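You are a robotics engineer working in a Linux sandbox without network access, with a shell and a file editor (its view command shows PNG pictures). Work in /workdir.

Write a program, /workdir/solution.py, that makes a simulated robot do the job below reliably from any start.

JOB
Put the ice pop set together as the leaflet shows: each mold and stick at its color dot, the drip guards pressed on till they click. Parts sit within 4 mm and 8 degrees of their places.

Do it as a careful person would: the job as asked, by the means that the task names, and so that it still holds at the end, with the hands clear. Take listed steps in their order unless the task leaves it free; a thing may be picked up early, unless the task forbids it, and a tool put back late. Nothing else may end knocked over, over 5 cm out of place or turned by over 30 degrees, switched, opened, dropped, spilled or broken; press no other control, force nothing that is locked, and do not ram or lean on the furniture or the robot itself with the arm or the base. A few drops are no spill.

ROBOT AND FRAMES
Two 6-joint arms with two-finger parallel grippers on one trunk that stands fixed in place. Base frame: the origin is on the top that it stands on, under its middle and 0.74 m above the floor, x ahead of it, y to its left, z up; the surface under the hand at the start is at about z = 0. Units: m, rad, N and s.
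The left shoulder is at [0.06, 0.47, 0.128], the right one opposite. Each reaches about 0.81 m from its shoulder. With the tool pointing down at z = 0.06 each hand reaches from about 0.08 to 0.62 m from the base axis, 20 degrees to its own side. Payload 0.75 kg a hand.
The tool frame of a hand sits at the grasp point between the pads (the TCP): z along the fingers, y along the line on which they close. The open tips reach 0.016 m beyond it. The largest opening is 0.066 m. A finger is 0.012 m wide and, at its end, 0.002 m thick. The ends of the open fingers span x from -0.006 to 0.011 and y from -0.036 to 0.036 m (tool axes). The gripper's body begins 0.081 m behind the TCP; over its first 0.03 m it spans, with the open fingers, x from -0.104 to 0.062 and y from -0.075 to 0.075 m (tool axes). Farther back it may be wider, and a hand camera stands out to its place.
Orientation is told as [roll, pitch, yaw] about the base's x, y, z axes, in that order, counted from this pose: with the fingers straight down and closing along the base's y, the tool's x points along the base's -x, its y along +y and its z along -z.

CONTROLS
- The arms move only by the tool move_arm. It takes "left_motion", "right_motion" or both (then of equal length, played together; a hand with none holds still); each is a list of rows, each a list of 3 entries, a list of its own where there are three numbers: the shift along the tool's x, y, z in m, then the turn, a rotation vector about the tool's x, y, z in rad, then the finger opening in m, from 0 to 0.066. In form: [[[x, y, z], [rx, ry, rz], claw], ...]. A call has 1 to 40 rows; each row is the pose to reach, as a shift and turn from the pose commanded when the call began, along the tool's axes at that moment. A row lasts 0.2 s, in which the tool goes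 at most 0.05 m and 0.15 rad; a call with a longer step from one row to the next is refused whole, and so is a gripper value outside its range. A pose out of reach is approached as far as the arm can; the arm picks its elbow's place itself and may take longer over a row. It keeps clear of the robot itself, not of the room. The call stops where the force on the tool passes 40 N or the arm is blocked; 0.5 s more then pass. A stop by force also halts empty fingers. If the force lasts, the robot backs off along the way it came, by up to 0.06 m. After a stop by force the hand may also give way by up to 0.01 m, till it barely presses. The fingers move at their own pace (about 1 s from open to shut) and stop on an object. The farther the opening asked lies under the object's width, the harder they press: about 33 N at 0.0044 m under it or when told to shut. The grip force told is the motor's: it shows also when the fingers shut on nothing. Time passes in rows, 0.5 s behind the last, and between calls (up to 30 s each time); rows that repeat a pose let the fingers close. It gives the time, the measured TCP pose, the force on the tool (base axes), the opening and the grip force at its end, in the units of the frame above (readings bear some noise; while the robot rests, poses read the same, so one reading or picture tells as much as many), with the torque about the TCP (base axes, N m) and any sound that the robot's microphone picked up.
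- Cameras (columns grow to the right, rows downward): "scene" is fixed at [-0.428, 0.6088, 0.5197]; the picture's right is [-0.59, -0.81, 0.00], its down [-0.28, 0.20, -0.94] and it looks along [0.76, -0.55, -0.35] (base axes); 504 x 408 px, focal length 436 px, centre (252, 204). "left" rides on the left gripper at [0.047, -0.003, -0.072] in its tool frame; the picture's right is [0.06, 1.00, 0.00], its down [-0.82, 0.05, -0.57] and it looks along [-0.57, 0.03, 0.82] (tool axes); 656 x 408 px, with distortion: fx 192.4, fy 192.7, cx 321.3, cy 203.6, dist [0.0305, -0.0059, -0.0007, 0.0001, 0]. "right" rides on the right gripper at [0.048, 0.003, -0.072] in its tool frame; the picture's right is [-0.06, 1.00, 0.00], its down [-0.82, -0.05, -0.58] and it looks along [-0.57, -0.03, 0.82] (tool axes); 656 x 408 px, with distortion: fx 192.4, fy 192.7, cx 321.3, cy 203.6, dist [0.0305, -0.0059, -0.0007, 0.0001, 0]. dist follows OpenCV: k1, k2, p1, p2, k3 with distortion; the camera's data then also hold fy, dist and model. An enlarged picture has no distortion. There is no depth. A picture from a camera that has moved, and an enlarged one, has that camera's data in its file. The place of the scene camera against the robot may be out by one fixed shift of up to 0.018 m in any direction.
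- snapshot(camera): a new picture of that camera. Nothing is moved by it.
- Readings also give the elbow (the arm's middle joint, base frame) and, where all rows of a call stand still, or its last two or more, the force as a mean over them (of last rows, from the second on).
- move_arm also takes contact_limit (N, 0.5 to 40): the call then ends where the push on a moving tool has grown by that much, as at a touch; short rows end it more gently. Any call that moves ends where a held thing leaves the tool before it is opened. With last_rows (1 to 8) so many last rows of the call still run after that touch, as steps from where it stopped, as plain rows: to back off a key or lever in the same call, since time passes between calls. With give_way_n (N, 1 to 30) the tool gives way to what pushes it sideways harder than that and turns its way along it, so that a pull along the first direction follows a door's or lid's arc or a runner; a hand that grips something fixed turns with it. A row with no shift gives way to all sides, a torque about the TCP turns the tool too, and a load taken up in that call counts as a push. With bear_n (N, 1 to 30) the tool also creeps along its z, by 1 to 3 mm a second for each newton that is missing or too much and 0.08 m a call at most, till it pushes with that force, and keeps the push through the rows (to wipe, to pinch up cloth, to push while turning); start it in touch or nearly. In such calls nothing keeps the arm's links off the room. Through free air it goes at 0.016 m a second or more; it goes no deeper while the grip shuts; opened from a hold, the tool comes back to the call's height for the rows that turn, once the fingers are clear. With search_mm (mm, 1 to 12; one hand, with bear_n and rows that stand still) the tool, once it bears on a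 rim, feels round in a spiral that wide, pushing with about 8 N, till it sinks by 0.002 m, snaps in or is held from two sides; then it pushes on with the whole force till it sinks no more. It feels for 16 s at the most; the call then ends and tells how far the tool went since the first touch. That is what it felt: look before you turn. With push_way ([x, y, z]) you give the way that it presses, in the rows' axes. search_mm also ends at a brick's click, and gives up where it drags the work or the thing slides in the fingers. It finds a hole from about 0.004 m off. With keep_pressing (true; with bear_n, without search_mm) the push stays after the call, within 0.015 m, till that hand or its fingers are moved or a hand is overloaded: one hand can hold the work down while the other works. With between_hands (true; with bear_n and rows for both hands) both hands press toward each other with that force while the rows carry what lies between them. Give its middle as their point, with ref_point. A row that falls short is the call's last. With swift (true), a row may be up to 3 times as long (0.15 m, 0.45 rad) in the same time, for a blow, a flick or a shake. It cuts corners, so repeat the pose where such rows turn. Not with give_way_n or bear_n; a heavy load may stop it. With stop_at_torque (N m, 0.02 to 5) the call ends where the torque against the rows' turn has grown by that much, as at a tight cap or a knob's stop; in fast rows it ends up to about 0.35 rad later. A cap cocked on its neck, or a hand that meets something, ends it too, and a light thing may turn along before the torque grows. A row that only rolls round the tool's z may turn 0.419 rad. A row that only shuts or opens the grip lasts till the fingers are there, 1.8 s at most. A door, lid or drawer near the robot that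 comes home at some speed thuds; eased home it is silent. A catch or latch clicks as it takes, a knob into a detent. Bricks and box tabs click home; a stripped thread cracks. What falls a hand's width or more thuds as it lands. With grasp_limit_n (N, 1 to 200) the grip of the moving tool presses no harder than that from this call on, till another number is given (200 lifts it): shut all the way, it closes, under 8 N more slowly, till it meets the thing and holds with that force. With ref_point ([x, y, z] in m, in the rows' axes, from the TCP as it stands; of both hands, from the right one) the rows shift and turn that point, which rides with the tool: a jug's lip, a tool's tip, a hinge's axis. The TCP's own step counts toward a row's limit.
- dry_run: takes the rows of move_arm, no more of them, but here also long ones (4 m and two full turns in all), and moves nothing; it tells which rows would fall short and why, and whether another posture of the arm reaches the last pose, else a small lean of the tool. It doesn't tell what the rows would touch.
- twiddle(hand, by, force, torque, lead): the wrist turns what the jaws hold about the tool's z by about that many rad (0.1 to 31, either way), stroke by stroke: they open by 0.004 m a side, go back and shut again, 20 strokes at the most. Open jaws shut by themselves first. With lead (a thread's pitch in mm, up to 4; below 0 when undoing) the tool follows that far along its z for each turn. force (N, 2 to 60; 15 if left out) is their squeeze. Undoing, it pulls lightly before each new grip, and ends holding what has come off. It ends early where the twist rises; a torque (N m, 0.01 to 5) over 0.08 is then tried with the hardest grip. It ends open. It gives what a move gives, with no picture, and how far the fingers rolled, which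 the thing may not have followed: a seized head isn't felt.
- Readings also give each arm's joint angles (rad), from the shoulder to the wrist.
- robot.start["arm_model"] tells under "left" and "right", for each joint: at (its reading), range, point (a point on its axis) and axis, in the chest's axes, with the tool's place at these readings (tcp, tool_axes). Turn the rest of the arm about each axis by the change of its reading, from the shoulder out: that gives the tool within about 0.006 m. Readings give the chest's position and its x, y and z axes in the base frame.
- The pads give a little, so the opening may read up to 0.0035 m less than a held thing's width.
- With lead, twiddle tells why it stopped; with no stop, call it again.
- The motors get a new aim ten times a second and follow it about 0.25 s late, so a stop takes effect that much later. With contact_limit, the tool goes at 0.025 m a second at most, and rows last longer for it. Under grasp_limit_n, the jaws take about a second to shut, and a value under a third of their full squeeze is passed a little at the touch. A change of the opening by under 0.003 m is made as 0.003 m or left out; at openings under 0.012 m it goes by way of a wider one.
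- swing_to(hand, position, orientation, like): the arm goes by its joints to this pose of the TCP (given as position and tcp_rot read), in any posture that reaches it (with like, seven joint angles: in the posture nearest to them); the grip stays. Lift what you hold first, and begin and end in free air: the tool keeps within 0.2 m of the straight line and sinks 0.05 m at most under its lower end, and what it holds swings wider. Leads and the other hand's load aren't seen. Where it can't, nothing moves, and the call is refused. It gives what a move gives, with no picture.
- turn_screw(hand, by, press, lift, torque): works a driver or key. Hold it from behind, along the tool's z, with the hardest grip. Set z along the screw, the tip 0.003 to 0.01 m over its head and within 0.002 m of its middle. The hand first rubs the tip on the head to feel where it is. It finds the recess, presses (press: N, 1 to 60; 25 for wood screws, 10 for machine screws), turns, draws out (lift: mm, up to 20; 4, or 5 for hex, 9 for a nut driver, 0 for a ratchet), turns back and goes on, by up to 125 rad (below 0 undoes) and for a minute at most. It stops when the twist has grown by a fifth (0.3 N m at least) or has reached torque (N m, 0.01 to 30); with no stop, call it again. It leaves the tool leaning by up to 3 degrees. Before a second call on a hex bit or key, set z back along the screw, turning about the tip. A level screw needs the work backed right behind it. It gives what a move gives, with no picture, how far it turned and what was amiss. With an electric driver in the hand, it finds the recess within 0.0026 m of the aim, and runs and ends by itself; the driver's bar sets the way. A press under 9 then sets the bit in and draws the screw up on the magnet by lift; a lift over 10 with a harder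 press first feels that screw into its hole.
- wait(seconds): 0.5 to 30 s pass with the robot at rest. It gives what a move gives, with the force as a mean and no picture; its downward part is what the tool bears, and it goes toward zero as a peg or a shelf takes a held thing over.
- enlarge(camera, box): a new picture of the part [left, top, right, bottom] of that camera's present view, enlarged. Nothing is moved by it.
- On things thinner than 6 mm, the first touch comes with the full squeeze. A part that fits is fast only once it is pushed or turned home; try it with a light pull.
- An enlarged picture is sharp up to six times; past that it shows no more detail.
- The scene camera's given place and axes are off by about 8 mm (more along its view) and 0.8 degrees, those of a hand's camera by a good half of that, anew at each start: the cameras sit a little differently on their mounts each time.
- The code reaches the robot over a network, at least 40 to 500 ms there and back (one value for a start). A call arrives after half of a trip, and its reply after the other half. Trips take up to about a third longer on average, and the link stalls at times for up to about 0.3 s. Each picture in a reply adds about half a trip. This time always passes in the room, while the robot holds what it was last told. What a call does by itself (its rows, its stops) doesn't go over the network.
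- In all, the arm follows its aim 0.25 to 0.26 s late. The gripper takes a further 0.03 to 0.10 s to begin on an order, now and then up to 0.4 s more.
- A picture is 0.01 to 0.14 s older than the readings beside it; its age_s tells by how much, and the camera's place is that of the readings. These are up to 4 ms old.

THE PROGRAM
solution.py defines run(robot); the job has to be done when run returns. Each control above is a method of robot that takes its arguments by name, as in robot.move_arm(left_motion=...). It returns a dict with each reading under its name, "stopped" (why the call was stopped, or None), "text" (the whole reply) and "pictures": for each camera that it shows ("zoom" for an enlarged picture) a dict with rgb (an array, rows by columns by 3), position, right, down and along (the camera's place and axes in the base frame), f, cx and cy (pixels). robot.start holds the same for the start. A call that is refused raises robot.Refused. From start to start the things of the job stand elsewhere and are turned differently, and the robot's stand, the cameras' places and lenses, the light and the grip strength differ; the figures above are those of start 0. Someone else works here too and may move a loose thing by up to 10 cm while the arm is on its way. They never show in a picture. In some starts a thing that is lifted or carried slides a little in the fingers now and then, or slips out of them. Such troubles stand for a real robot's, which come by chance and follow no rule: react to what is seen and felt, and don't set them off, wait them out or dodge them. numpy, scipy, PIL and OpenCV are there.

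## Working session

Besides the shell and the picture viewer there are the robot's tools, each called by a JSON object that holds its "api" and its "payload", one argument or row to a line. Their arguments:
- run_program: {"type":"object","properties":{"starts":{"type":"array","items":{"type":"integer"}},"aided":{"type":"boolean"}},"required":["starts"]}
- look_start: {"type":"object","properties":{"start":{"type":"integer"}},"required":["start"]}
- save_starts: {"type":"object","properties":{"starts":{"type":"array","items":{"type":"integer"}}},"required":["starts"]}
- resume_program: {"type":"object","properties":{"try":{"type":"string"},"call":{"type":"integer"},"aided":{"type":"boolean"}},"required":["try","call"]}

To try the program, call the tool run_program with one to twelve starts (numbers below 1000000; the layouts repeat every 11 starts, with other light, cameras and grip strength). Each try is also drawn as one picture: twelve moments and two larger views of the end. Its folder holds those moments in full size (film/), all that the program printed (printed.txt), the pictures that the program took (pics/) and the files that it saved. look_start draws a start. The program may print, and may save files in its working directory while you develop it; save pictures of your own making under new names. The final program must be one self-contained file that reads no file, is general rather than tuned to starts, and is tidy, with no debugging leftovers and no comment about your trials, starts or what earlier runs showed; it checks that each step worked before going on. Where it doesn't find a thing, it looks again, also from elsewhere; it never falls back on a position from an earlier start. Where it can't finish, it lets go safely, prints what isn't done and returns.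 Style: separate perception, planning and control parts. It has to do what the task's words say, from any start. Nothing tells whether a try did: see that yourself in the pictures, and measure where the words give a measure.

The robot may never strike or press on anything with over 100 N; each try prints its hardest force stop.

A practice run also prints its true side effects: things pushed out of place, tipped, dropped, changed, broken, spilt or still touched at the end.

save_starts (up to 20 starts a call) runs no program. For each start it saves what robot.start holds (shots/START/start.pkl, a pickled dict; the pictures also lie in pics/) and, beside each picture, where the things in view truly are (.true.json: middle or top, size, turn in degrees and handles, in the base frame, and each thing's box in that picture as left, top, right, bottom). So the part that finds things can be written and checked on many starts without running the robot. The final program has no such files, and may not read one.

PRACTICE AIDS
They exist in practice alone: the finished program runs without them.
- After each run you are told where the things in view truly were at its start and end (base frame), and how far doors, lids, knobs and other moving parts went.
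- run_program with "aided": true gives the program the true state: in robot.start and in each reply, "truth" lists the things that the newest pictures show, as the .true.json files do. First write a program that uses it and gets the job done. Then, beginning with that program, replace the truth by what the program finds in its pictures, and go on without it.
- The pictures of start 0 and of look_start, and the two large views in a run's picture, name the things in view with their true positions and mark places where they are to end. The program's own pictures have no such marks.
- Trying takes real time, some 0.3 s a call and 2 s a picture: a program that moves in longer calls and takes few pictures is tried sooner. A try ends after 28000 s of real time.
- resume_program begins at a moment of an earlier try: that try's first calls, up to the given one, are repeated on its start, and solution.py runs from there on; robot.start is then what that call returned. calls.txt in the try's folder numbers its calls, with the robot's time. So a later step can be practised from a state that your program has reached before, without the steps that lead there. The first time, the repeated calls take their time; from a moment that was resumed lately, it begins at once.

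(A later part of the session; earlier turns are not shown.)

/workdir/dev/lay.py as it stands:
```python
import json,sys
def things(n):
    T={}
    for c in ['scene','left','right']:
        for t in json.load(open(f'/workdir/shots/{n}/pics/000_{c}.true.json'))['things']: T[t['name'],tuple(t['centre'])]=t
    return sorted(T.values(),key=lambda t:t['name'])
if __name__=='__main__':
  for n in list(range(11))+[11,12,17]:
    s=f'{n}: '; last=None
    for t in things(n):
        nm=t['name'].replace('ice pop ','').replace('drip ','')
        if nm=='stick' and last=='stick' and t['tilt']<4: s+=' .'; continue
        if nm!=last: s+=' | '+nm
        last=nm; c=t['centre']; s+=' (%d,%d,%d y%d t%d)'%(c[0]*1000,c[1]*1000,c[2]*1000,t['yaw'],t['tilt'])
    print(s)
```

```bash
cd /workdir/dev; sed -n 60,200p sim.py | cut -c1-260; tail -12 out/a0.txt | cut -c1-220; echo; tail -30 out/a3.txt | cut -c1-200
```

```text
    def tool(s,h): return s.cal[h].tool(s.q[h])
    def hit(s,what,d):
        if d<-.0003 and d<s.hits.get(what,0)-.001: s.say('HIT',what,'%.1f mm'%(d*1000))
        s.hits[what]=min(d,s.hits.get(what,0))
    def collide(s,h):
        T=s.tool(h); sp=S.hand_spheres(s.open[h]); H=place_points(T,sp[:,:3]); held=s.held[h] and s.held[h][0]; sets=[('hand',H)]
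        if held: held.pose=T@s.held[h][1]; sets.append(('load',place_points(held.pose,np.vstack([held.shape.filling,held.shape.corners[::4]]))))
        o=[x for x in S.SIDES if x!=h][0]; heard=''
        for nm,P in sets:
            s.hit(f'{h} {nm} table',P[:,2].min()); s.hit(f'{h} {nm} wall',(.81-place_points(invert(s.room),P)[:,0]).min())
            L=s.solids[-1]; s.hit(f'{h} {nm} leaflet',(place_points(invert(L[0]),P)@L[2][:,:3].T+L[2][:,3]).max(1).min())
            for i,b in enumerate([b for b,c in s.fixed]+S.arm_blocks(s.cal[o],s.q[o])):
                if nm=='load' and length(held.pose[:2,3]-s.held[h][2][:2])<.004: continue
                if length(b.pose[:3,3]-T[:3,3])<.3+length(b.half): s.hit(f'{h} {nm} block{i}',b.distance(P).min())
            for p in s.parts:
                if p is held or length(p.pose[:3,3]-T[:3,3])>.3: continue
                Q=place_points(invert(p.pose),P)
                if nm=='load':
                    if p.shape is S.STAND and held.shape is S.MOLD: Q=Q[~np.any([inrect(Q-(x,S.SLOT_Y,0),.012,.023,.002) for x in S.SLOT_X],0)]
                    if p.shape is S.MOLD: Q=Q[~inrect(Q,.012,.023,.002)]
                    if p.shape is S.GUARD: Q=Q[~(inrect(Q,.0027,.0072,1e-4)|(inrect(Q,.0156,.0266,.004)&(Q[:,2]>.0005)))]
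                elif p.shape is S.GUARD and not held and s.open[h]<.015:
                    ins=inrect(Q,.0156,.0266,.004); d=S.TRAY_FLOOR-Q[ins,2].min(initial=1); Q=Q[~ins]
                    if d>0:
                        J=S.jacobian(h,s.q[h],(S.tool_pose(h,s.q[h])@S.TIPS)[:3,3])[2]; F=d/(J@(J/S.Arm.STIFFNESS)); s.q[h]=s.q[h]+J/S.Arm.STIFFNESS*F; s.force[h]=F
                        if F>22 and p not in s.clicked: s.clicked.add(p); heard='snap'; p.pose=shift(z=-.001)@p.pose
                        return heard
                if len(Q): s.hit(f'{h} {nm} {S.describe(p.shape,p.colour)}',min((Q@pl[:,:3].T+pl[:,3]).max(1).min() for pl in p.shape.planes))
        return heard
    def seat(s,p):
        for x in S.SLOT_X:
            T=s.stand.pose@shift(x,S.SLOT_Y,{S.MOLD:.0395,S.GUARD:.0875,S.STICK:.076}[p.shape])
            if length(T[:2,3]-p.pose[:2,3])<.008 and p.pose[2,2]>.9 and p.pose[2,3]-T[2,3]<.04: return T
    def fall(s,p,scatter):
        for k in range(200):
            axis,ang=S.STEPS[p.shape].rests[s.rng.integers(len(S.STEPS[p.shape].rests))] if p.shape is not S.GUARD else (X,180*s.rng.integers(2))
            P=shift(*(p.pose[:2,3]+s.rng.normal(0,scatter+.0005*k,2)))@turn(Z,s.rng.uniform(0,7))@p.shape.resting(turn(axis,ang*DEG)); C=place_points(P,np.vstack([p.shape.corners,p.shape.filling]))
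            if all(b.distance(C).min()>.003 for b in [b for b,c in s.fixed]+[b for o in s.parts if o is not p for b in o.blocks()]) and place_points(invert(s.leaflet[0]),C)[:,1].max()<-.1+(np.abs(place_points(invert(s.leaflet[0]),C)[:,0]).min()>.22): p.pose=P;
    def fingers(s,h,want):
        if s.held[h]:
            if want>s.open[h]+.003:
                p=s.held[h][0]; s.held[h]=None; T=s.seat(p); s.open[h]=want
                if T is not None: d=invert(T)@p.pose; s.say('seated',S.describe(p.shape,p.colour),(d[:3,3]*1000).round(1),'tilt %.1f'%np.degrees(np.arccos(min(1,d[2,2])))); p.pose=T@shift(d[0,3],d[1,3])@turn(Z,S.heading_of(d))
                else: low=place_points(p.pose,p.shape.corners)[:,2].min(); s.say('rested',S.describe(p.shape,p.colour),p.pose[:3,3],'low %.1f tilt %.0f'%(low*1000,np.degrees(np.arccos(min(1,p.pose[2,2]))))); p.pose=shift(z=-low)@p.pose
            return
        if want<s.open[h]:
            T=s.tool(h)
            for p in s.parts[0:]:
                if p.shape is S.STAND: continue
                L=invert(T)@p.pose; B=place_points(invert(L),np.stack(S.combinations(np.linspace(-.003,.01,5),np.linspace(-.5,.5,67)*s.open[h],[.008,.012,.015]),-1))
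                ins=np.any([(B@pl[:,:3].T+pl[:,3]).max(1)<0 for pl in p.shape.planes],0)
                if ins.any():
                    y=place_points(L,B[ins])[:,1]; w=np.ptp(y)
                    if want<w:
                        k=np.argmax(np.abs(L[1,:3])); a=L[:3,k]*np.sign(L[1,k]); fix=S.from_twist(np.r_[0,0,0,np.cross(a,[0,1,0])]); off=(y.max()+y.min())/2
                        s.held[h]=(p,S.PAD@fix@shift(0,-off)@invert(S.PAD)@L,p.pose[:3,3].copy()); s.open[h]=w; s.say(h,'grips',S.describe(p.shape,p.colour),p.pose[:3,3],'w %.0f off %.1f lean %.0f'%(w*1000,off*1000,np.degrees(np.arccos(-T[2,2])))); return
        s.open[h]=float(np.clip(want,s.open[h]-.015,s.open[h]+.015)) if s.stepwise else want
    def move_arm(s,**k):
        t0=time.time(); h=[h for h in S.SIDES if h+'_motion' in k][0]; rows=k[h+'_motion']; assert 0<len(rows)<=40; base=s.cmd[h]; out={}; s.stepwise=len(rows)>1
        for r in rows:
            T=base@S.from_twist(r[0]+r[1]); d,a=S.apart(s.cmd[h],T); assert d<=.05 and a<=.15 and 0<=r[2]<=.066,(d,a,r); s.cmd[h]=T; s.clock+=.2
            if not s.drive(h,T): out['text']='short by'; s.say('short'); break
            s.fingers(h,r[2]); out['heard']=s.collide(h) or out.get('heard')
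            if s.held[h] and d>.003 and s.held[h][0].pose[2,3]>s.held[h][2][2]+.03:
                p,L,c=s.held[h]
                if s.rng.random()<s.opt['slide'] and s.seat(p) is None: s.held[h]=(p,shift(z=-0)@S.PAD@shift(s.rng.normal(0,.001),0,abs(s.rng.normal(0,.002)))@turn(Y,s.rng.normal(0,.1))@invert(S.PAD)@L,c); s.say('slides')
                if s.rng.random()<s.opt['slip']: s.held[h]=None; s.fall(p,.02); s.open[h]=0; s.say('SLIPS',S.describe(p.shape,p.colour),p.pose[:3,3]); out['stopped']='left the tool'; break
            if not s.held[h] and s.moved<s.opt['move']:
                for p in s.parts:
                    if p.shape is not S.STAND and length(p.pose[:3,3]-s.tool(h)[:3,3])<.09 and s.seat(p) is None and p.shape is not S.STICK and s.rng.random()<.1: s.moved+=1; s.fall(p,.05); s.say('MOVED',S.describe(p.shape,p.colour),p.pose[:3,3])
        s.spent+=time.time()-t0; return s.reply(**out)
    def enlarge(s,camera,box):
        t0=time.time(); h=camera; k=656/(box[2]-box[0]); f=192.4*k; cx,cy=(321.3-box[0])*k,(203.6-box[1])*k; C=s.cal[h].camera(s.q[h]); o=C[:3,3]
        u,v=np.meshgrid((np.arange(656)+.5-cx)/f,(np.arange(408)+.5-cy)/f); D=(np.stack([u,v,np.ones_like(u)],-1)@C[:3,:3].T).astype(np.float32)
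        with np.errstate(all='ignore'):
            depth=np.where(D[...,2]<0,-o[2]/D[...,2],9); R=invert(s.room); P=(o+D*depth[...,None])@R[:3,:3].T+R[:3,3]; top=(np.abs(P[...,0]-.28)<.4)&(np.abs(P[...,1])<.625)
            im=np.where(top[...,None],(135,158,143),(170,150,125)).astype(np.float32); depth=np.where(top,depth,9); im[(P[...,0]>.81)]=(175,168,160)
            fing=[(s.tool(h),c,planes(c),S.DARK,None) for c in(S.finger_corners(s.open[h],g) for g in(-1,1))]
            for T,c,pl,col,sh in [(*x,None) for x in s.solids]+fing+[(p.pose,c,pl,p.colour,(p.shape,i)) for p in s.parts for i,(c,pl) in enumerate(zip(p.shape.pieces,p.shape.planes))]:
                q=place_points(invert(C)@T,c)
                if q[:,2].max()<.003: continue
                px=f*q[:,:2]/np.maximum(q[:,2:],.003)+(cx,cy); x0,y0=np.clip(px.min(0)-1,0,(656,408)).astype(int); x1,y1=np.clip(px.max(0)+2,0,(656,408)).astype(int)
                if x1<=x0 or y1<=y0: continue
                d=D[y0:y1,x0:x1]@T[:3,:3].astype(np.float32); e=(o-T[:3,3])@T[:3,:3]; den=d@pl[:,:3].T.astype(np.float32); t=-(pl[:,:3]@e+pl[:,3]).astype(np.float32)/den
                tin=np.where(den<0,t,-9); i=tin.argmax(-1); tin=tin.max(-1); m=(tin<np.where(den>0,t,9).min(-1))&(tin>0)&(tin<depth[y0:y1,x0:x1])
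                n=pl[i[m],:3]; colr=np.array(RGB[col],float)*(.68+.32*(n@T[:3,:3].T@np.array([.4,.3,.86])))[:,None]; p=e+d[m]*tin[m][:,None]; up=n[:,2]>.99
                if sh and sh[0] is S.STAND:
                    colr*=.85
                    for x,dc in zip(S.SLOT_X,s.dots): colr[up&inrect(p-(x,S.SLOT_Y,0),.012,.023,.0045)]*=.5; colr[up&inrect(p-(x,S.DOT_Y,0),.0078,.0078,.0078)]=RGB[dc]
                if sh and sh[0] is S.MOLD: colr[up&inrect(p,.012,.023,.0035)]*=.4
                if sh==(S.GUARD,0):
                    w=up&inrect(p,.0156,.0266,.0044); p2=p+d[m]*(-.0076/d[m][:,2:]); fl=inrect(p2,.0154,.0265,.0044); colr[w&~fl]*=.7; colr[w&fl]*=.88; colr[w&inrect(p2,.0027,.0072,.0005)]*=.3
                im[y0:y1,x0:x1][m]=colr; depth[y0:y1,x0:x1][m]=tin[m]
        im=np.clip(cv2.GaussianBlur(im,(0,0),.8)+s.rng.normal(0,1.5,im.shape),0,255).astype(np.uint8); N=S.tool_pose(h,s.q[h])@s.cal[h].mount
        s.pics+=1; s.clock+=2.3; s.last=s.last[-11:]+[im]; s.spent+=time.time()-t0
        return dict(pictures=dict(zoom=dict(rgb=im,f=f,cx=cx,cy=cy,position=N[:3,3],right=N[:3,0],down=N[:3,1],along=N[:3,2])))
    def report(s):
        good=0
        for p in s.parts:
            if p.shape is not S.STAND and s.seat(p) is not None and S.sits(p.pose,s.seat(p),.004,8*DEG):
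                i=np.argmin(np.abs(S.SLOT_X-(invert(s.stand.pose)@p.pose)[0,3])); good+=(p in s.clicked) if p.shape is S.GUARD else p.colour==s.dots[i]
        return 'RESULT good %d/12 clock %.0f pics %d calls %d hits %s'%(good,s.clock,s.pics,s.calls,{k:round(v*1000,1) for k,v in s.hits.items() if v<-.0003})
if __name__=='__main__':
    import trace_hooks
    sim=Sim(int(sys.argv[1]),**{a.split('=')[0]:eval(a.split('=')[1]) for a in sys.argv[2:]}); t=time.time(); trace_hooks.install(S,lambda:sim.clock)
    try: S.run(sim)
    finally:
        print(sim.report(),'real %.0f s (sim %.0f)'%(time.time()-t,sim.spent)); from plot import grid
        grid([cv2.resize(i,None,fx=.55,fy=.55) for i in sim.last],4,'/workdir/pics/sim.png')
 805   in hand q0.97 f0.99 a0.77 c1.00 n313 d 0.0 0.0 0.1 deg -0.0 -0.0 0.0 
 805   refit stand q0.94 f0.95 a0.36 c1.00 n136 d 0.0 -0.2 -0.1 deg 0.0 0.1 -0.1 
 805   refit red mold q0.91 f0.98 a0.59 c1.00 n39 d -0.4 -0.0 0.2 deg 0.0 0.2 0.1 
 811   in hand q0.96 f0.94 a0.29 c1.00 n311 d 0.0 0.0 0.0 deg 0.0 -0.0 -0.0 
   [sim  812] seated drip guard [ 0.5 -0.3 -0.7] tilt 0.1
 818   refit stand q0.95 f0.97 a0.45 c1.00 n183 d 0.1 0.2 0.1 deg 0.0 0.0 0.0 
 818   refit drip guard q0.96 f0.99 a0.68 c1.00 n195 d -0.1 0.1 0.5 deg 0.0 0.0 0.0 
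 824   refit stand q0.82 f0.92 a0.49 c1.00 n173 d -0.1 -0.0 0.1 deg 0.1 0.0 -0.0 
 824   refit drip guard q0.96 f0.99 a0.43 c1.00 n139 d -0.1 -0.1 0.3 deg 0.0 0.0 0.0 
 834   press right True force [ 0.     0.    25.558] 
Not done: no drip guard sits at the blue dot; no stick sits at the red dot; no stick sits at the orange dot; no stick sits at the green dot; no stick sits at the blue dot; no click was heard at the blue dot.
RESULT good 7/12 clock 841 pics 94 calls 224 hits {'left load table': np.float64(-0.4)} real 112 s (sim 16)

 730 identify blue mold at 226 -35 44: 228 -18 58 tilt 0 q0.92 f1.00 a0.79 c1.00 n32 views 4 (3.9s)
 730 identify blue mold at 227 -33 42: 228 -18 58 tilt 2 q0.81 f0.99 a0.76 c0.99 n36 views 3 (3.0s)
 730 identify blue mold at 227 -21 44: 228 -19 47 tilt 1 q0.80 f0.99 a0.76 c1.00 n77 views 3 (2.9s)
 730 identify blue mold at 226 -35 44: 228 -18 58 tilt 0 q0.92 f1.00 a0.79 c1.00 n32 views 4 (4.1s)
 825 identify blue mold at 235 -11 62: 228 -19 43 tilt 0 q0.91 f0.99 a0.74 c1.00 n64 views 2 (2.0s)
 832 identify blue mold at 241 -34 44: 228 -19 45 tilt 0 q0.94 f1.00 a0.76 c1.00 n90 views 3 (3.0s)
 837 identify blue mold at 241 -34 44: 228 -18 64 tilt 1 q0.50 f0.99 a0.80 c0.98 n205 views 4 (4.8s)
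 837 identify blue mold at 234 -27 53: 229 -18 62 tilt 0 q0.54 f0.99 a0.75 c0.98 n164 views 3 (4.1s)
 837 identify blue mold at 229 -25 62: 229 -18 63 tilt 1 q0.50 f0.99 a0.80 c0.97 n215 views 4 (5.4s)
 837 identify blue mold at 229 -25 44: 227 -17 46 tilt 0 q0.94 f0.99 a0.73 c1.00 n64 views 3 (3.3s)
 837 identify blue mold at 234 -27 53: 229 -18 62 tilt 0 q0.54 f0.99 a0.75 c0.98 n164 views 3 (4.1s)
 837 identify blue mold at 229 -25 62: 229 -18 63 tilt 1 q0.50 f0.99 a0.80 c0.97 n215 views 4 (5.2s)
 843 identify blue mold at 230 -28 54: 228 -27 59 tilt 2 q0.68 f0.99 a0.70 c1.00 n70 views 2 (2.5s)
 843 identify blue mold at 234 -27 53: 229 -18 62 tilt 0 q0.54 f0.99 a0.75 c0.98 n164 views 3 (3.8s)
 843 identify blue mold at 229 -25 62: 229 -18 63 tilt 1 q0.50 f0.99 a0.80 c0.97 n215 views 4 (4.7s)
 861 identify blue mold at 229 -27 53: 229 -17 62 tilt 0 q0.55 f0.99 a0.75 c0.98 n164 views 3 (3.5s)
 861 identify blue mold at 229 -25 62: 229 -18 63 tilt 1 q0.50 f0.99 a0.80 c0.97 n215 views 4 (4.7s)
 892 identify blue mold at 234 -27 53: 229 -18 62 tilt 0 q0.54 f0.99 a0.75 c0.98 n164 views 3 (3.7s)
 892 identify blue mold at 229 -25 62: 229 -18 63 tilt 1 q0.50 f0.99 a0.80 c0.97 n215 views 4 (4.9s)
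 892 identify blue mold at 229 -27 53: 229 -17 62 tilt 0 q0.55 f0.99 a0.75 c0.98 n164 views 3 (3.7s)
 892 identify blue mold at 229 -25 62: 229 -18 63 tilt 1 q0.50 f0.99 a0.80 c0.97 n215 views 4 (4.9s)
 899 identify blue mold at 229 -27 53: 229 -17 62 tilt 0 q0.55 f0.99 a0.75 c0.98 n164 views 3 (3.5s)
 899 identify blue mold at 229 -25 62: 229 -18 63 tilt 1 q0.50 f0.99 a0.80 c0.97 n215 views 4 (4.3s)
 904 identify blue mold at 229 -27 53: 229 -17 62 tilt 0 q0.55 f0.99 a0.75 c0.98 n164 views 3 (3.3s)
 904 identify blue mold at 229 -25 62: 229 -18 63 tilt 1 q0.50 f0.99 a0.80 c0.97 n215 views 4 (4.3s)
 916 identify blue mold at 244 -25 44: 225 -17 43 tilt 0 q0.90 f0.99 a0.75 c0.97 n22 views 2 (1.8s)
 916 identify blue mold at 234 -27 53: 229 -18 62 tilt 0 q0.54 f0.99 a0.75 c0.98 n164 views 3 (3.2s)
 916 identify blue mold at 229 -25 62: 229 -18 63 tilt 1 q0.50 f0.99 a0.80 c0.97 n215 views 4 (4.2s)
Not done: no mold sits at the blue dot; no drip guard sits at the orange dot; no drip guard sits at the blue dot; no drip guard sits at the red dot; no stick sits at the orange dot; no stick sits at t
RESULT good 1/12 clock 936 pics 122 calls 206 hits {'right load blue mold': np.float64(-1.8)} real 314 s (sim 18)
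```

```bash
cd /workdir/dev; grep -n -B22 -A22 "Trouble: the blue mold" out/a3.txt | cut -c1-190; grep -E "RESULT|Trouble" out/a7.txt | cut -c1-200; cat trace_hooks.py | cut -c1-250
```

```text
115- 530   refit drip guard q0.97 f0.99 a0.77 c1.00 n200 d -0.4 -0.1 -0.6 deg -0.2 0.5 0.0 
116-   [sim  536] right grips drip guard [ 0.244 -0.2    0.017] w 35 off -0.0 lean 0
117- 554   in hand q0.96 f0.99 a0.63 c1.00 n258 d -0.0 0.0 0.1 deg 0.2 0.0 0.1 
118- 554   refit stand q0.67 f0.75 a0.39 c1.00 n141 d -0.1 0.1 0.1 deg 0.1 -0.0 0.0 
119- 554   refit green mold q0.95 f0.07 a0.00 c1.00 n80 d -0.1 0.4 -0.6 deg -0.0 0.0 0.2 
120- 564   in hand q0.96 f0.99 a0.53 c1.00 n257 d -0.0 -0.0 -0.0 deg -0.0 0.0 -0.0 
121- 564   refit stand q0.66 f0.76 a0.35 c1.00 n185 d 0.1 0.0 -0.0 deg 0.1 0.0 0.0 
122- 564   refit green mold q0.69 f0.37 a0.00 c1.00 n11 d -0.8 -1.1 0.0 deg -0.0 -0.0 0.1 
123-   [sim  565] HIT right load blue mold -1.8 mm
124- 570   in hand q0.96 f0.98 a0.64 c1.00 n257 d 0.0 -0.0 0.0 deg -0.0 0.0 0.0 
125-   [sim  570] seated drip guard [ 0.8  0.8 -0.4] tilt 0.2
126- 576   refit stand q0.64 f0.78 a0.39 c1.00 n217 d -0.0 -0.0 0.1 deg 0.1 -0.1 0.0 
127- 576   refit drip guard q0.96 f0.99 a0.50 c1.00 n196 d -0.0 -0.1 0.4 deg 0.0 -0.0 -0.0 
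128- 583   refit stand q0.96 f0.91 a0.38 c1.00 n159 d 0.0 -0.1 0.1 deg -0.0 0.0 -0.0 
129- 583   refit drip guard q0.96 f0.99 a0.66 c1.00 n135 d 0.0 0.0 0.4 deg -0.0 0.0 -0.0 
130- 593   press right True force [ 0.     0.    25.218] 
131- 596 plan drip guard slot 2 right w36 grasp-tilt 0 cost 0.6  (4.7s)
132- 605   refit drip guard q0.97 f0.99 a0.77 c1.00 n200 d -0.0 0.1 -0.2 deg 0.2 -0.0 0.0 
133-   [sim  612] right grips drip guard [ 0.253 -0.261  0.017] w 35 off 0.0 lean 0
134- 623   in hand q0.97 f0.99 a0.70 c1.00 n261 d -0.1 -0.0 -0.0 deg -0.2 -0.0 0.0 
135- 623   refit stand q0.55 f0.72 a0.25 c1.00 n125 d -0.1 0.1 0.0 deg 0.0 0.0 0.0 
136- 623   refit blue mold q0.69 f0.07 a0.00 c1.00 n54 d -0.3 0.3 -0.4 deg 0.0 -0.0 -0.2 
137:Trouble: the blue mold is not where it was.
138- 631   in hand q0.97 f0.99 a0.77 c1.00 n261 d 0.0 0.1 -0.1 deg 0.1 -0.0 -0.0 
139- 641   in hand q0.97 f0.99 a0.77 c1.00 n262 d -0.0 -0.0 0.0 deg -0.0 0.0 0.0 
140- 646   in hand q0.97 f0.99 a0.77 c1.00 n261 d 0.0 0.0 -0.0 deg 0.0 -0.0 -0.0 
141-   [sim  646] rested drip guard [ 0.319 -0.088  0.009] low 0.0 tilt 0
142- 652   refit drip guard q0.97 f0.99 a0.77 c1.00 n199 d -0.1 0.0 -0.2 deg 0.0 -0.0 0.0 
143- 664 identify blue mold at 223 -19 53: 229 -19 67 tilt 174 q0.45 f0.99 a0.66 c0.96 n65 views 2 (2.6s)
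144- 670 identify blue mold at 212 -41 35: 229 -17 62 tilt 2 q0.50 f0.99 a0.73 c0.97 n135 views 3 (3.7s)
145- 675 identify blue mold at 258 -11 30: 228 -18 45 tilt 0 q0.89 f1.00 a0.79 c1.00 n111 views 4 (4.1s)
146- 675 identify blue mold at 231 -22 42: 229 -17 62 tilt 2 q0.50 f0.99 a0.75 c0.99 n127 views 3 (3.1s)
147- 675 identify blue mold at 258 -16 30: 229 -17 62 tilt 1 q0.45 f0.99 a0.79 c0.98 n167 views 4 (4.0s)
148- 675 identify blue mold at 231 -22 42: 229 -17 62 tilt 2 q0.50 f0.99 a0.75 c0.99 n127 views 3 (3.0s)
149- 675 identify blue mold at 258 -16 30: 229 -17 62 tilt 1 q0.45 f0.99 a0.79 c0.98 n167 views 4 (4.0s)
150- 675 identify blue mold at 231 -22 42: 229 -17 62 tilt 2 q0.50 f0.99 a0.75 c0.99 n127 views 3 (3.0s)
151- 675 identify blue mold at 258 -16 30: 229 -17 62 tilt 1 q0.45 f0.99 a0.79 c0.98 n167 views 4 (4.0s)
152- 694 identify blue mold at 221 -22 42: 229 -19 64 tilt 0 q0.53 f0.99 a0.70 c0.97 n105 views 2 (2.2s)
153- 699 identify blue mold at 236 -34 44: 228 -19 41 tilt 0 q0.65 f0.99 a0.82 c1.00 n74 views 3 (2.6s)
154- 705 identify blue mold at 226 -35 44: 228 -18 49 tilt 1 q0.88 f1.00 a0.80 c1.00 n98 views 4 (3.5s)
155- 711 identify blue mold at 235 -26 44: 227 -19 40 tilt 0 q0.64 f0.99 a0.82 c1.00 n62 views 3 (2.8s)
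156- 711 identify blue mold at 237 -3 24: 227 -19 47 tilt 1 q0.79 f0.99 a0.75 c1.00 n73 views 3 (2.7s)
157- 711 identify blue mold at 226 -35 44: 228 -18 58 tilt 0 q0.92 f1.00 a0.79 c1.00 n32 views 4 (3.9s)
158- 711 identify blue mold at 233 -14 24: 228 -18 47 tilt 1 q0.86 f0.99 a0.76 c1.00 n79 views 3 (2.7s)
159- 711 identify blue mold at 226 -35 44: 228 -18 58 tilt 0 q0.92 f1.00 a0.79 c1.00 n32 views 4 (3.8s)
RESULT good 12/12 clock 1033 pics 111 calls 296 hits {'left load table': np.float64(-0.5), 'right load table': np.float64(-1.6)} real 125 s (sim 20)
def install(S,clock):
    import numpy as np, time
    G=S if isinstance(S,dict) else vars(S)
    def wrap(owner,name,text):
        old=owner[name] if isinstance(owner,dict) else getattr(owner,name)
        def new(*a,**k):
            t=time.time(); r=old(*a,**k); m=text(r,*a,**k)
            if m: print('%4.0f'%clock()+(' #%d'%(len(G['REC'].log)-1) if 'REC' in G else ''),m,'(%.1fs)'%(time.time()-t) if time.time()-t>1.5 and name not in('calibrate','map_table','lower','press') else '',flush=True)
            return r
        if isinstance(owner,dict): owner[name]=new
        else: setattr(owner,name,new)
    mm=lambda v:' '.join('%.0f'%(1000*x) for x in v); mm1=lambda v:' '.join('%.1f'%(1000*x) for x in v)
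    tilt=lambda p:np.degrees(np.arccos(np.clip(p[2,2],-1,1)))
    fq=lambda f:'q%.2f f%.2f a%.2f%s n%.0f'%(f.quality,f.filled,f.agreement,' c%.2f'%f.covered if f.covered else '',f.support)
    d=G['describe']
    wrap(G['Scout'],'map_table',lambda r,s:'mapped %d views'%len(s.views))
    wrap(G['Finder'],'identify',lambda r,s,sup,spot:'identify %s at %s: %s tilt %.0f %s views %d'%(d(s.shape,s.colour),mm(spot),mm(r.pose[:3,3]),tilt(r.pose),fq(r),len(s.views)))
    wrap(G,'sight_stand',lambda r,*a,**k:'  stand '+fq(r))
    wrap(G,'calibrate',lambda r,c,s:len(s)%7==0 and '  misfits '+' '.join('%.1f'%x.misfit for x in s))
    wrap(G['Planner'],'next_transfer',lambda r,s,shape:r and 'plan %s slot %d %s w%.0f grasp-tilt %.0f cost %.1f %s'%(d(shape,r.part.colour),r.slot,r.side,r.width*1000,180-tilt(r.grasp),r.cost,'via '+mm(r.rest.pose[:3,3]) if r.rest else ''))
    def change(a,b): t=G['to_twist'](G['invert'](a)@b); return mm1(t[:3])+' deg '+' '.join('%.1f'%x for x in np.degrees(t[3:]))
    wrap(G,'fit_in_hand',lambda r,v,p,*a:'  in hand %s d %s'%(fq(r),change(p.pose,r.pose)))
    wrap(G,'refit',lambda r,p,*a,**k:'  refit %s %s d %s'%(d(p.shape,p.colour),fq(r),change(p.pose,r.pose)))
    wrap(G['Arm'],'press',lambda r,s,m:'  press %s %s force %s'%(s.side,r,s.read('wrist_force')))
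    wrap(G['Arm'],'grip',lambda r,s,o:None)
    def pack(p): return (p.shape.name,p.colour,p.pose.copy(),p.slot)
    def vpack(v): c=v.calibration; return dict(call=v.call,side=c.side,joints=v.joints,opening=v.opening,errors=c.errors.copy(),table=c.palette.table,white=c.palette.white)
    def note(kind,r,views,part,known,**k):
        if 'REC' in G: G['REC'].notes.append(dict(kind=kind,pose=r.pose,q=r.quality,views=[vpack(v) for v in views],part=part,known=[pack(p) for p in known],call=len(G['REC'].log)-1,**k))
    wrap(G['Arm'],'look',lambda r,*a,**k:setattr(r,'call',len(G['REC'].log)-1 if 'REC' in G else 0))
    wrap(G,'fit_in_hand',lambda r,v,p,pads,known,*a,**k:note('hand',r,[v],pack(p),known,pads=pads))
    wrap(G,'refit',lambda r,p,v,known,*a,**k:note('refit',r,[v],pack(p),known))
    wrap(G['Finder'],'identify',lambda r,s,sup,spot:note('identify',r,s.views,(s.shape.name,s.colour,G['shift'](*spot),None),s.known,sup=sup[G['length'](sup[:,:2]-spot[:2])<.08]))
```

```bash
cd /workdir/dev; sed -n 1,112p out/a3.txt | cut -c1-150
```

```text
 102 mapped 15 views 
 102 identify stand at -150 439 9: -182 409 11 tilt 4 q0.29 f0.64 a0.42 c0.57 n148 views 1 
 102   stand q0.35 f0.72 a0.47 c1.00 n177 
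 102 identify stand at -170 324 9: -188 318 8 tilt 2 q0.10 f0.78 a0.31 c0.73 n60 views 1 
 102   stand q0.22 f0.99 a0.51 c1.00 n127 
 102 identify stand at -91 535 9: -85 545 13 tilt 2 q0.27 f0.79 a0.54 c0.56 n130 views 1 
 102   stand q0.30 f0.80 a0.26 c1.00 n132 
 102 identify stand at 458 -611 9: 468 -622 8 tilt 0 q0.04 f0.87 a0.64 c0.63 n17 views 1 
 102   stand q0.04 f0.81 a0.29 c1.00 n22 
 102 identify stand at -160 -243 9: -147 -202 9 tilt 0 q0.02 f0.65 a0.29 c0.44 n10 views 1 
 102   stand q0.04 f0.79 a0.23 c1.00 n23 
 102 identify stand at -161 -268 9: -178 -281 9 tilt 2 q0.21 f0.99 a0.47 c0.62 n112 views 1 
 102   stand q0.22 f0.98 a0.39 c1.00 n125 
 102 identify stand at -180 267 9: -189 258 11 tilt 3 q0.07 f0.79 a0.40 c0.78 n40 views 1 
 102   stand q0.20 f0.99 a0.67 c1.00 n103 
 102 identify stand at -178 290 9: -202 333 11 tilt 1 q0.24 f0.69 a0.46 c0.91 n109 views 1 
 102   stand q0.31 f0.72 a0.48 c1.00 n133 
 102 identify stand at 141 -625 9: 136 -623 8 tilt 2 q0.26 f0.65 a0.31 c0.29 n118 views 1 
 102   stand q0.34 f0.57 a0.15 c1.00 n169 
 102 identify stand at 300 -619 9: 309 -585 5 tilt 0 q0.20 f0.81 a0.35 c0.39 n83 views 1 
 102   stand q0.23 f0.86 a0.29 c1.00 n102 
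 102 identify stand at 125 -599 9: 159 -632 6 tilt 10 q0.30 f0.87 a0.45 c0.57 n142 views 1 
 102   stand q0.34 f0.81 a0.40 c1.00 n160 
 102 identify stand at 150 -4 9: 173 -8 -11 tilt 7 q0.96 f0.95 a0.73 c1.00 n515 views 1 
 102   stand q0.96 f0.95 a0.73 c1.00 n516 
 102 identify stand at 265 -6 9: 219 16 11 tilt 13 q0.40 f0.68 a0.43 c1.00 n209 views 1 
 102   stand q0.60 f0.74 a0.48 c1.00 n323 
 102 identify stand at 150 1 9: 153 -0 20 tilt 5 q0.35 f0.92 a0.65 c1.00 n152 views 1 
 102   stand q0.96 f0.95 a0.68 c1.00 n450 
 102 identify stand at 265 9 9: 213 22 11 tilt 8 q0.35 f0.68 a0.51 c1.00 n181 views 1 
 102   stand q0.67 f0.75 a0.49 c1.00 n375 
 108   stand q0.78 f0.88 a0.36 c1.00 n332 
 114   stand q0.71 f0.75 a0.39 c1.00 n365 
 120   stand q0.67 f0.72 a0.47 c1.00 n371 
 127   stand q0.68 f0.70 a0.51 c1.00 n322 
 133   stand q0.73 f0.65 a0.47 c1.00 n325 
 144   stand q0.77 f0.82 a0.49 c1.00 n362 
 150   stand q0.68 f0.86 a0.49 c1.00 n295 
 150   misfits 0.5 0.5 0.1 0.9 0.3 0.6 0.6 
 160   stand q0.11 f0.46 a0.14 c1.00 n56 
 160 identify stand at 153 -55 9: 175 -95 6 tilt 1 q0.17 f0.95 a0.49 c0.73 n82 views 1 
 160   stand q0.20 f0.93 a0.43 c1.00 n93 
 160 identify stand at 253 -0 9: 249 -53 7 tilt 6 q0.33 f0.95 a0.49 c0.67 n138 views 1 
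 160   stand q0.36 f0.90 a0.41 c1.00 n144 
 167   stand q0.44 f0.87 a0.65 c1.00 n221 
 167 identify stand at 180 33 9: 187 13 7 tilt 9 q0.34 f0.83 a0.58 c1.00 n146 views 1 
 167   stand q0.99 f0.94 a0.70 c1.00 n460 
 167 identify stand at 90 -57 9: 107 -20 4 tilt 3 q0.22 f0.55 a0.41 c1.00 n114 views 1 
 167   stand q0.38 f0.69 a0.40 c1.00 n198 
 174   stand q0.98 f0.96 a0.68 c1.00 n424 
 180   stand q0.97 f0.94 a0.65 c1.00 n348 
 187   stand q0.98 f0.95 a0.61 c1.00 n285 
 197   stand q0.98 f0.97 a0.73 c1.00 n516 
 204   stand q0.97 f0.98 a0.60 c1.00 n477 
 216 identify orange mold at 184 184 44: 184 185 52 tilt 0 q0.99 f1.00 a0.83 c0.98 n292 views 2 (2.4s)
 226 identify green mold at 384 164 52: 381 158 53 tilt 0 q0.95 f1.00 a0.83 c0.99 n254 views 2 (2.3s)
 232 identify blue mold at 274 311 52: 274 313 53 tilt 0 q0.91 f1.00 a0.83 c0.99 n273 views 2 (2.3s)
 237 identify red mold at 308 287 60: 338 269 53 tilt 0 q0.76 f0.94 a0.79 c1.00 n231 views 2 (2.3s)
 271 identify green stick at 375 -255 64: 375 -254 63 tilt 0 q0.91 f0.85 a0.71 c0.96 n138 views 2 
 283 identify blue stick at 380 -320 64: 380 -319 63 tilt 0 q0.92 f0.85 a0.71 c0.98 n122 views 2 (2.0s)
 288 identify red stick at 385 -380 64: 385 -379 63 tilt 1 q0.93 f0.93 a0.78 c0.99 n120 views 2 (1.9s)
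 294 identify drip guard at 516 -223 16: 507 -239 19 tilt 112 q0.34 f1.00 a0.62 c0.66 n90 views 2 (3.7s)
 306 identify drip guard at 270 -325 20: 275 -326 17 tilt 0 q0.95 f1.00 a0.87 c1.00 n405 views 2 (3.8s)
 312 identify drip guard at 516 -223 16: 506 -242 21 tilt 111 q0.34 f1.00 a0.57 c0.49 n84 views 2 (3.6s)
 312 identify drip guard at 269 -265 17: 269 -264 17 tilt 0 q0.96 f1.00 a0.91 c0.99 n578 views 3 (5.9s)
 312 identify drip guard at 516 -223 16: 511 -231 31 tilt 110 q0.33 f1.00 a0.57 c0.57 n83 views 2 (3.7s)
 312 identify drip guard at 264 -205 17: 264 -204 18 tilt 1 q0.92 f1.00 a0.91 c0.99 n571 views 3 (5.4s)
 312 identify drip guard at 516 -223 16: 506 -241 22 tilt 112 q0.37 f1.00 a0.61 c0.60 n148 views 3 (5.4s)
 318 identify drip guard at 220 -406 13: 219 -408 12 tilt 31 q0.90 f1.00 a0.82 c0.99 n352 views 2 (3.6s)
 318 plan blue mold slot 2 left w28 grasp-tilt 0 cost 0.0  
 327   refit blue mold q0.97 f0.99 a0.74 c1.00 n120 d -0.9 -0.5 0.1 deg -0.0 0.2 0.0 
   [sim  334] left grips blue mold [0.285 0.332 0.053] w 26 off -0.3 lean 0
 347   in hand q0.96 f0.99 a0.70 c0.98 n117 d 0.2 0.2 0.7 deg -0.0 0.0 -0.1 
 347   refit stand q0.99 f0.97 a0.74 c1.00 n552 d -0.0 -0.1 0.1 deg 0.0 -0.0 -0.0 
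 357   in hand q0.96 f0.99 a0.70 c0.98 n117 d 0.0 0.0 -0.0 deg 0.0 -0.0 -0.0 
 357   refit stand q0.98 f0.96 a0.71 c1.00 n435 d -0.1 0.0 0.0 deg 0.0 -0.1 0.0 
 364   in hand q0.95 f0.99 a0.66 c0.98 n99 d 0.0 -0.0 -0.0 deg -0.0 -0.0 0.0 
   [sim  364] seated blue mold [ 0.1 -0.3 -0.1] tilt 0.0
 370   refit stand q0.96 f0.97 a0.73 c1.00 n482 d 0.0 0.1 0.1 deg 0.0 -0.0 -0.0 
 370   refit blue mold q0.91 f0.99 a0.74 c1.00 n113 d 0.0 -0.2 -0.6 deg -0.0 -0.0 -0.0 
 370 plan green mold slot 1 left w28 grasp-tilt 0 cost 0.1  
 378   refit green mold q0.97 f0.99 a0.74 c1.00 n120 d -0.1 0.3 -0.1 deg 0.1 0.1 -0.0 
   [sim  384] left grips green mold [0.401 0.183 0.053] w 25 off 0.0 lean 0
 397   in hand q0.96 f0.99 a0.70 c0.97 n117 d 0.2 0.1 0.7 deg -0.1 0.0 -0.1 
 397   refit stand q0.97 f0.96 a0.69 c1.00 n455 d -0.0 -0.0 0.1 deg 0.0 -0.0 0.0 
 407   in hand q0.96 f0.99 a0.70 c0.98 n117 d 0.0 0.0 0.0 deg 0.0 -0.0 -0.0 
 407   refit stand q0.95 f0.95 a0.65 c1.00 n338 d -0.0 -0.0 0.0 deg 0.1 -0.0 0.0 
 414   in hand q0.96 f0.99 a0.66 c0.97 n99 d 0.0 0.0 -0.0 deg -0.0 -0.0 -0.0 
   [sim  414] seated green mold [ 0.1 -0.1 -0. ] tilt 0.0
 420   refit stand q0.94 f0.96 a0.68 c1.00 n394 d 0.0 0.1 0.1 deg 0.1 -0.0 0.0 
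 420   refit green mold q0.92 f0.99 a0.74 c1.00 n113 d -0.0 -0.1 -0.4 deg -0.0 0.0 -0.1 
 420 plan red mold slot 3 left w28 grasp-tilt 0 cost 0.1  
 427   refit red mold q0.91 f0.98 a0.73 c1.00 n112 d -1.2 0.3 -0.2 deg 0.0 0.2 0.2 
   [sim  433] left grips red mold [0.352 0.292 0.053] w 26 off -0.3 lean 0
 446   in hand q0.96 f0.99 a0.70 c0.99 n117 d -0.2 -0.2 0.7 deg 0.1 0.0 -0.1 
 446   refit stand q0.92 f0.95 a0.60 c1.00 n264 d 0.1 -0.0 -0.0 deg 0.1 -0.2 -0.0 
 456   in hand q0.96 f0.99 a0.71 c0.99 n117 d -0.0 -0.0 -0.0 deg -0.0 0.0 -0.0 
 456   refit stand q0.91 f0.93 a0.54 c1.00 n209 d -0.1 -0.1 0.1 deg 0.1 -0.2 -0.0 
 463   in hand q0.96 f0.99 a0.66 c0.98 n99 d 0.0 0.0 -0.0 deg 0.0 -0.0 -0.0 
   [sim  463] seated red mold [ 0.1 -0.2 -0.1] tilt 0.0
 469   refit stand q0.86 f0.94 a0.59 c1.00 n221 d 0.0 0.0 0.1 deg 0.1 -0.0 0.0 
 469   refit red mold q0.91 f0.99 a0.74 c1.00 n112 d -0.1 0.1 -0.5 deg 0.0 0.0 -0.0 
 469 plan orange mold slot 0 left w28 grasp-tilt 0 cost 0.1  
 475   refit orange mold q0.98 f0.99 a0.74 c1.00 n121 d 0.4 -0.9 0.3 deg -0.1 0.0 0.3 
   [sim  482] left grips orange mold [0.203 0.2   0.053] w 25 off 0.0 lean 0
 493   in hand q0.96 f0.99 a0.70 c1.00 n116 d -0.0 0.2 0.8 deg -0.0 0.0 -0.2 
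 493   refit stand q0.93 f0.94 a0.59 c1.00 n267 d -0.0 0.0 0.1 deg 0.1 0.1 -0.0 
 503   in hand q0.96 f0.99 a0.70 c1.00 n116 d -0.0 0.0 0.0 deg 0.0 0.0 -0.0 
 503   refit stand q0.90 f0.92 a0.51 c1.00 n197 d -0.1 -0.0 0.1 deg 0.1 0.0 -0.0 
 509   in hand q0.96 f0.99 a0.66 c1.00 n99 d -0.0 -0.0 -0.0 deg -0.0 0.0 0.0 
   [sim  510] seated orange mold [-0.1 -0.2 -0. ] tilt 0.0
 516   refit stand q0.87 f0.93 a0.55 c1.00 n221 d 0.1 0.1 0.1 deg 0.1 0.1 0.0 
```

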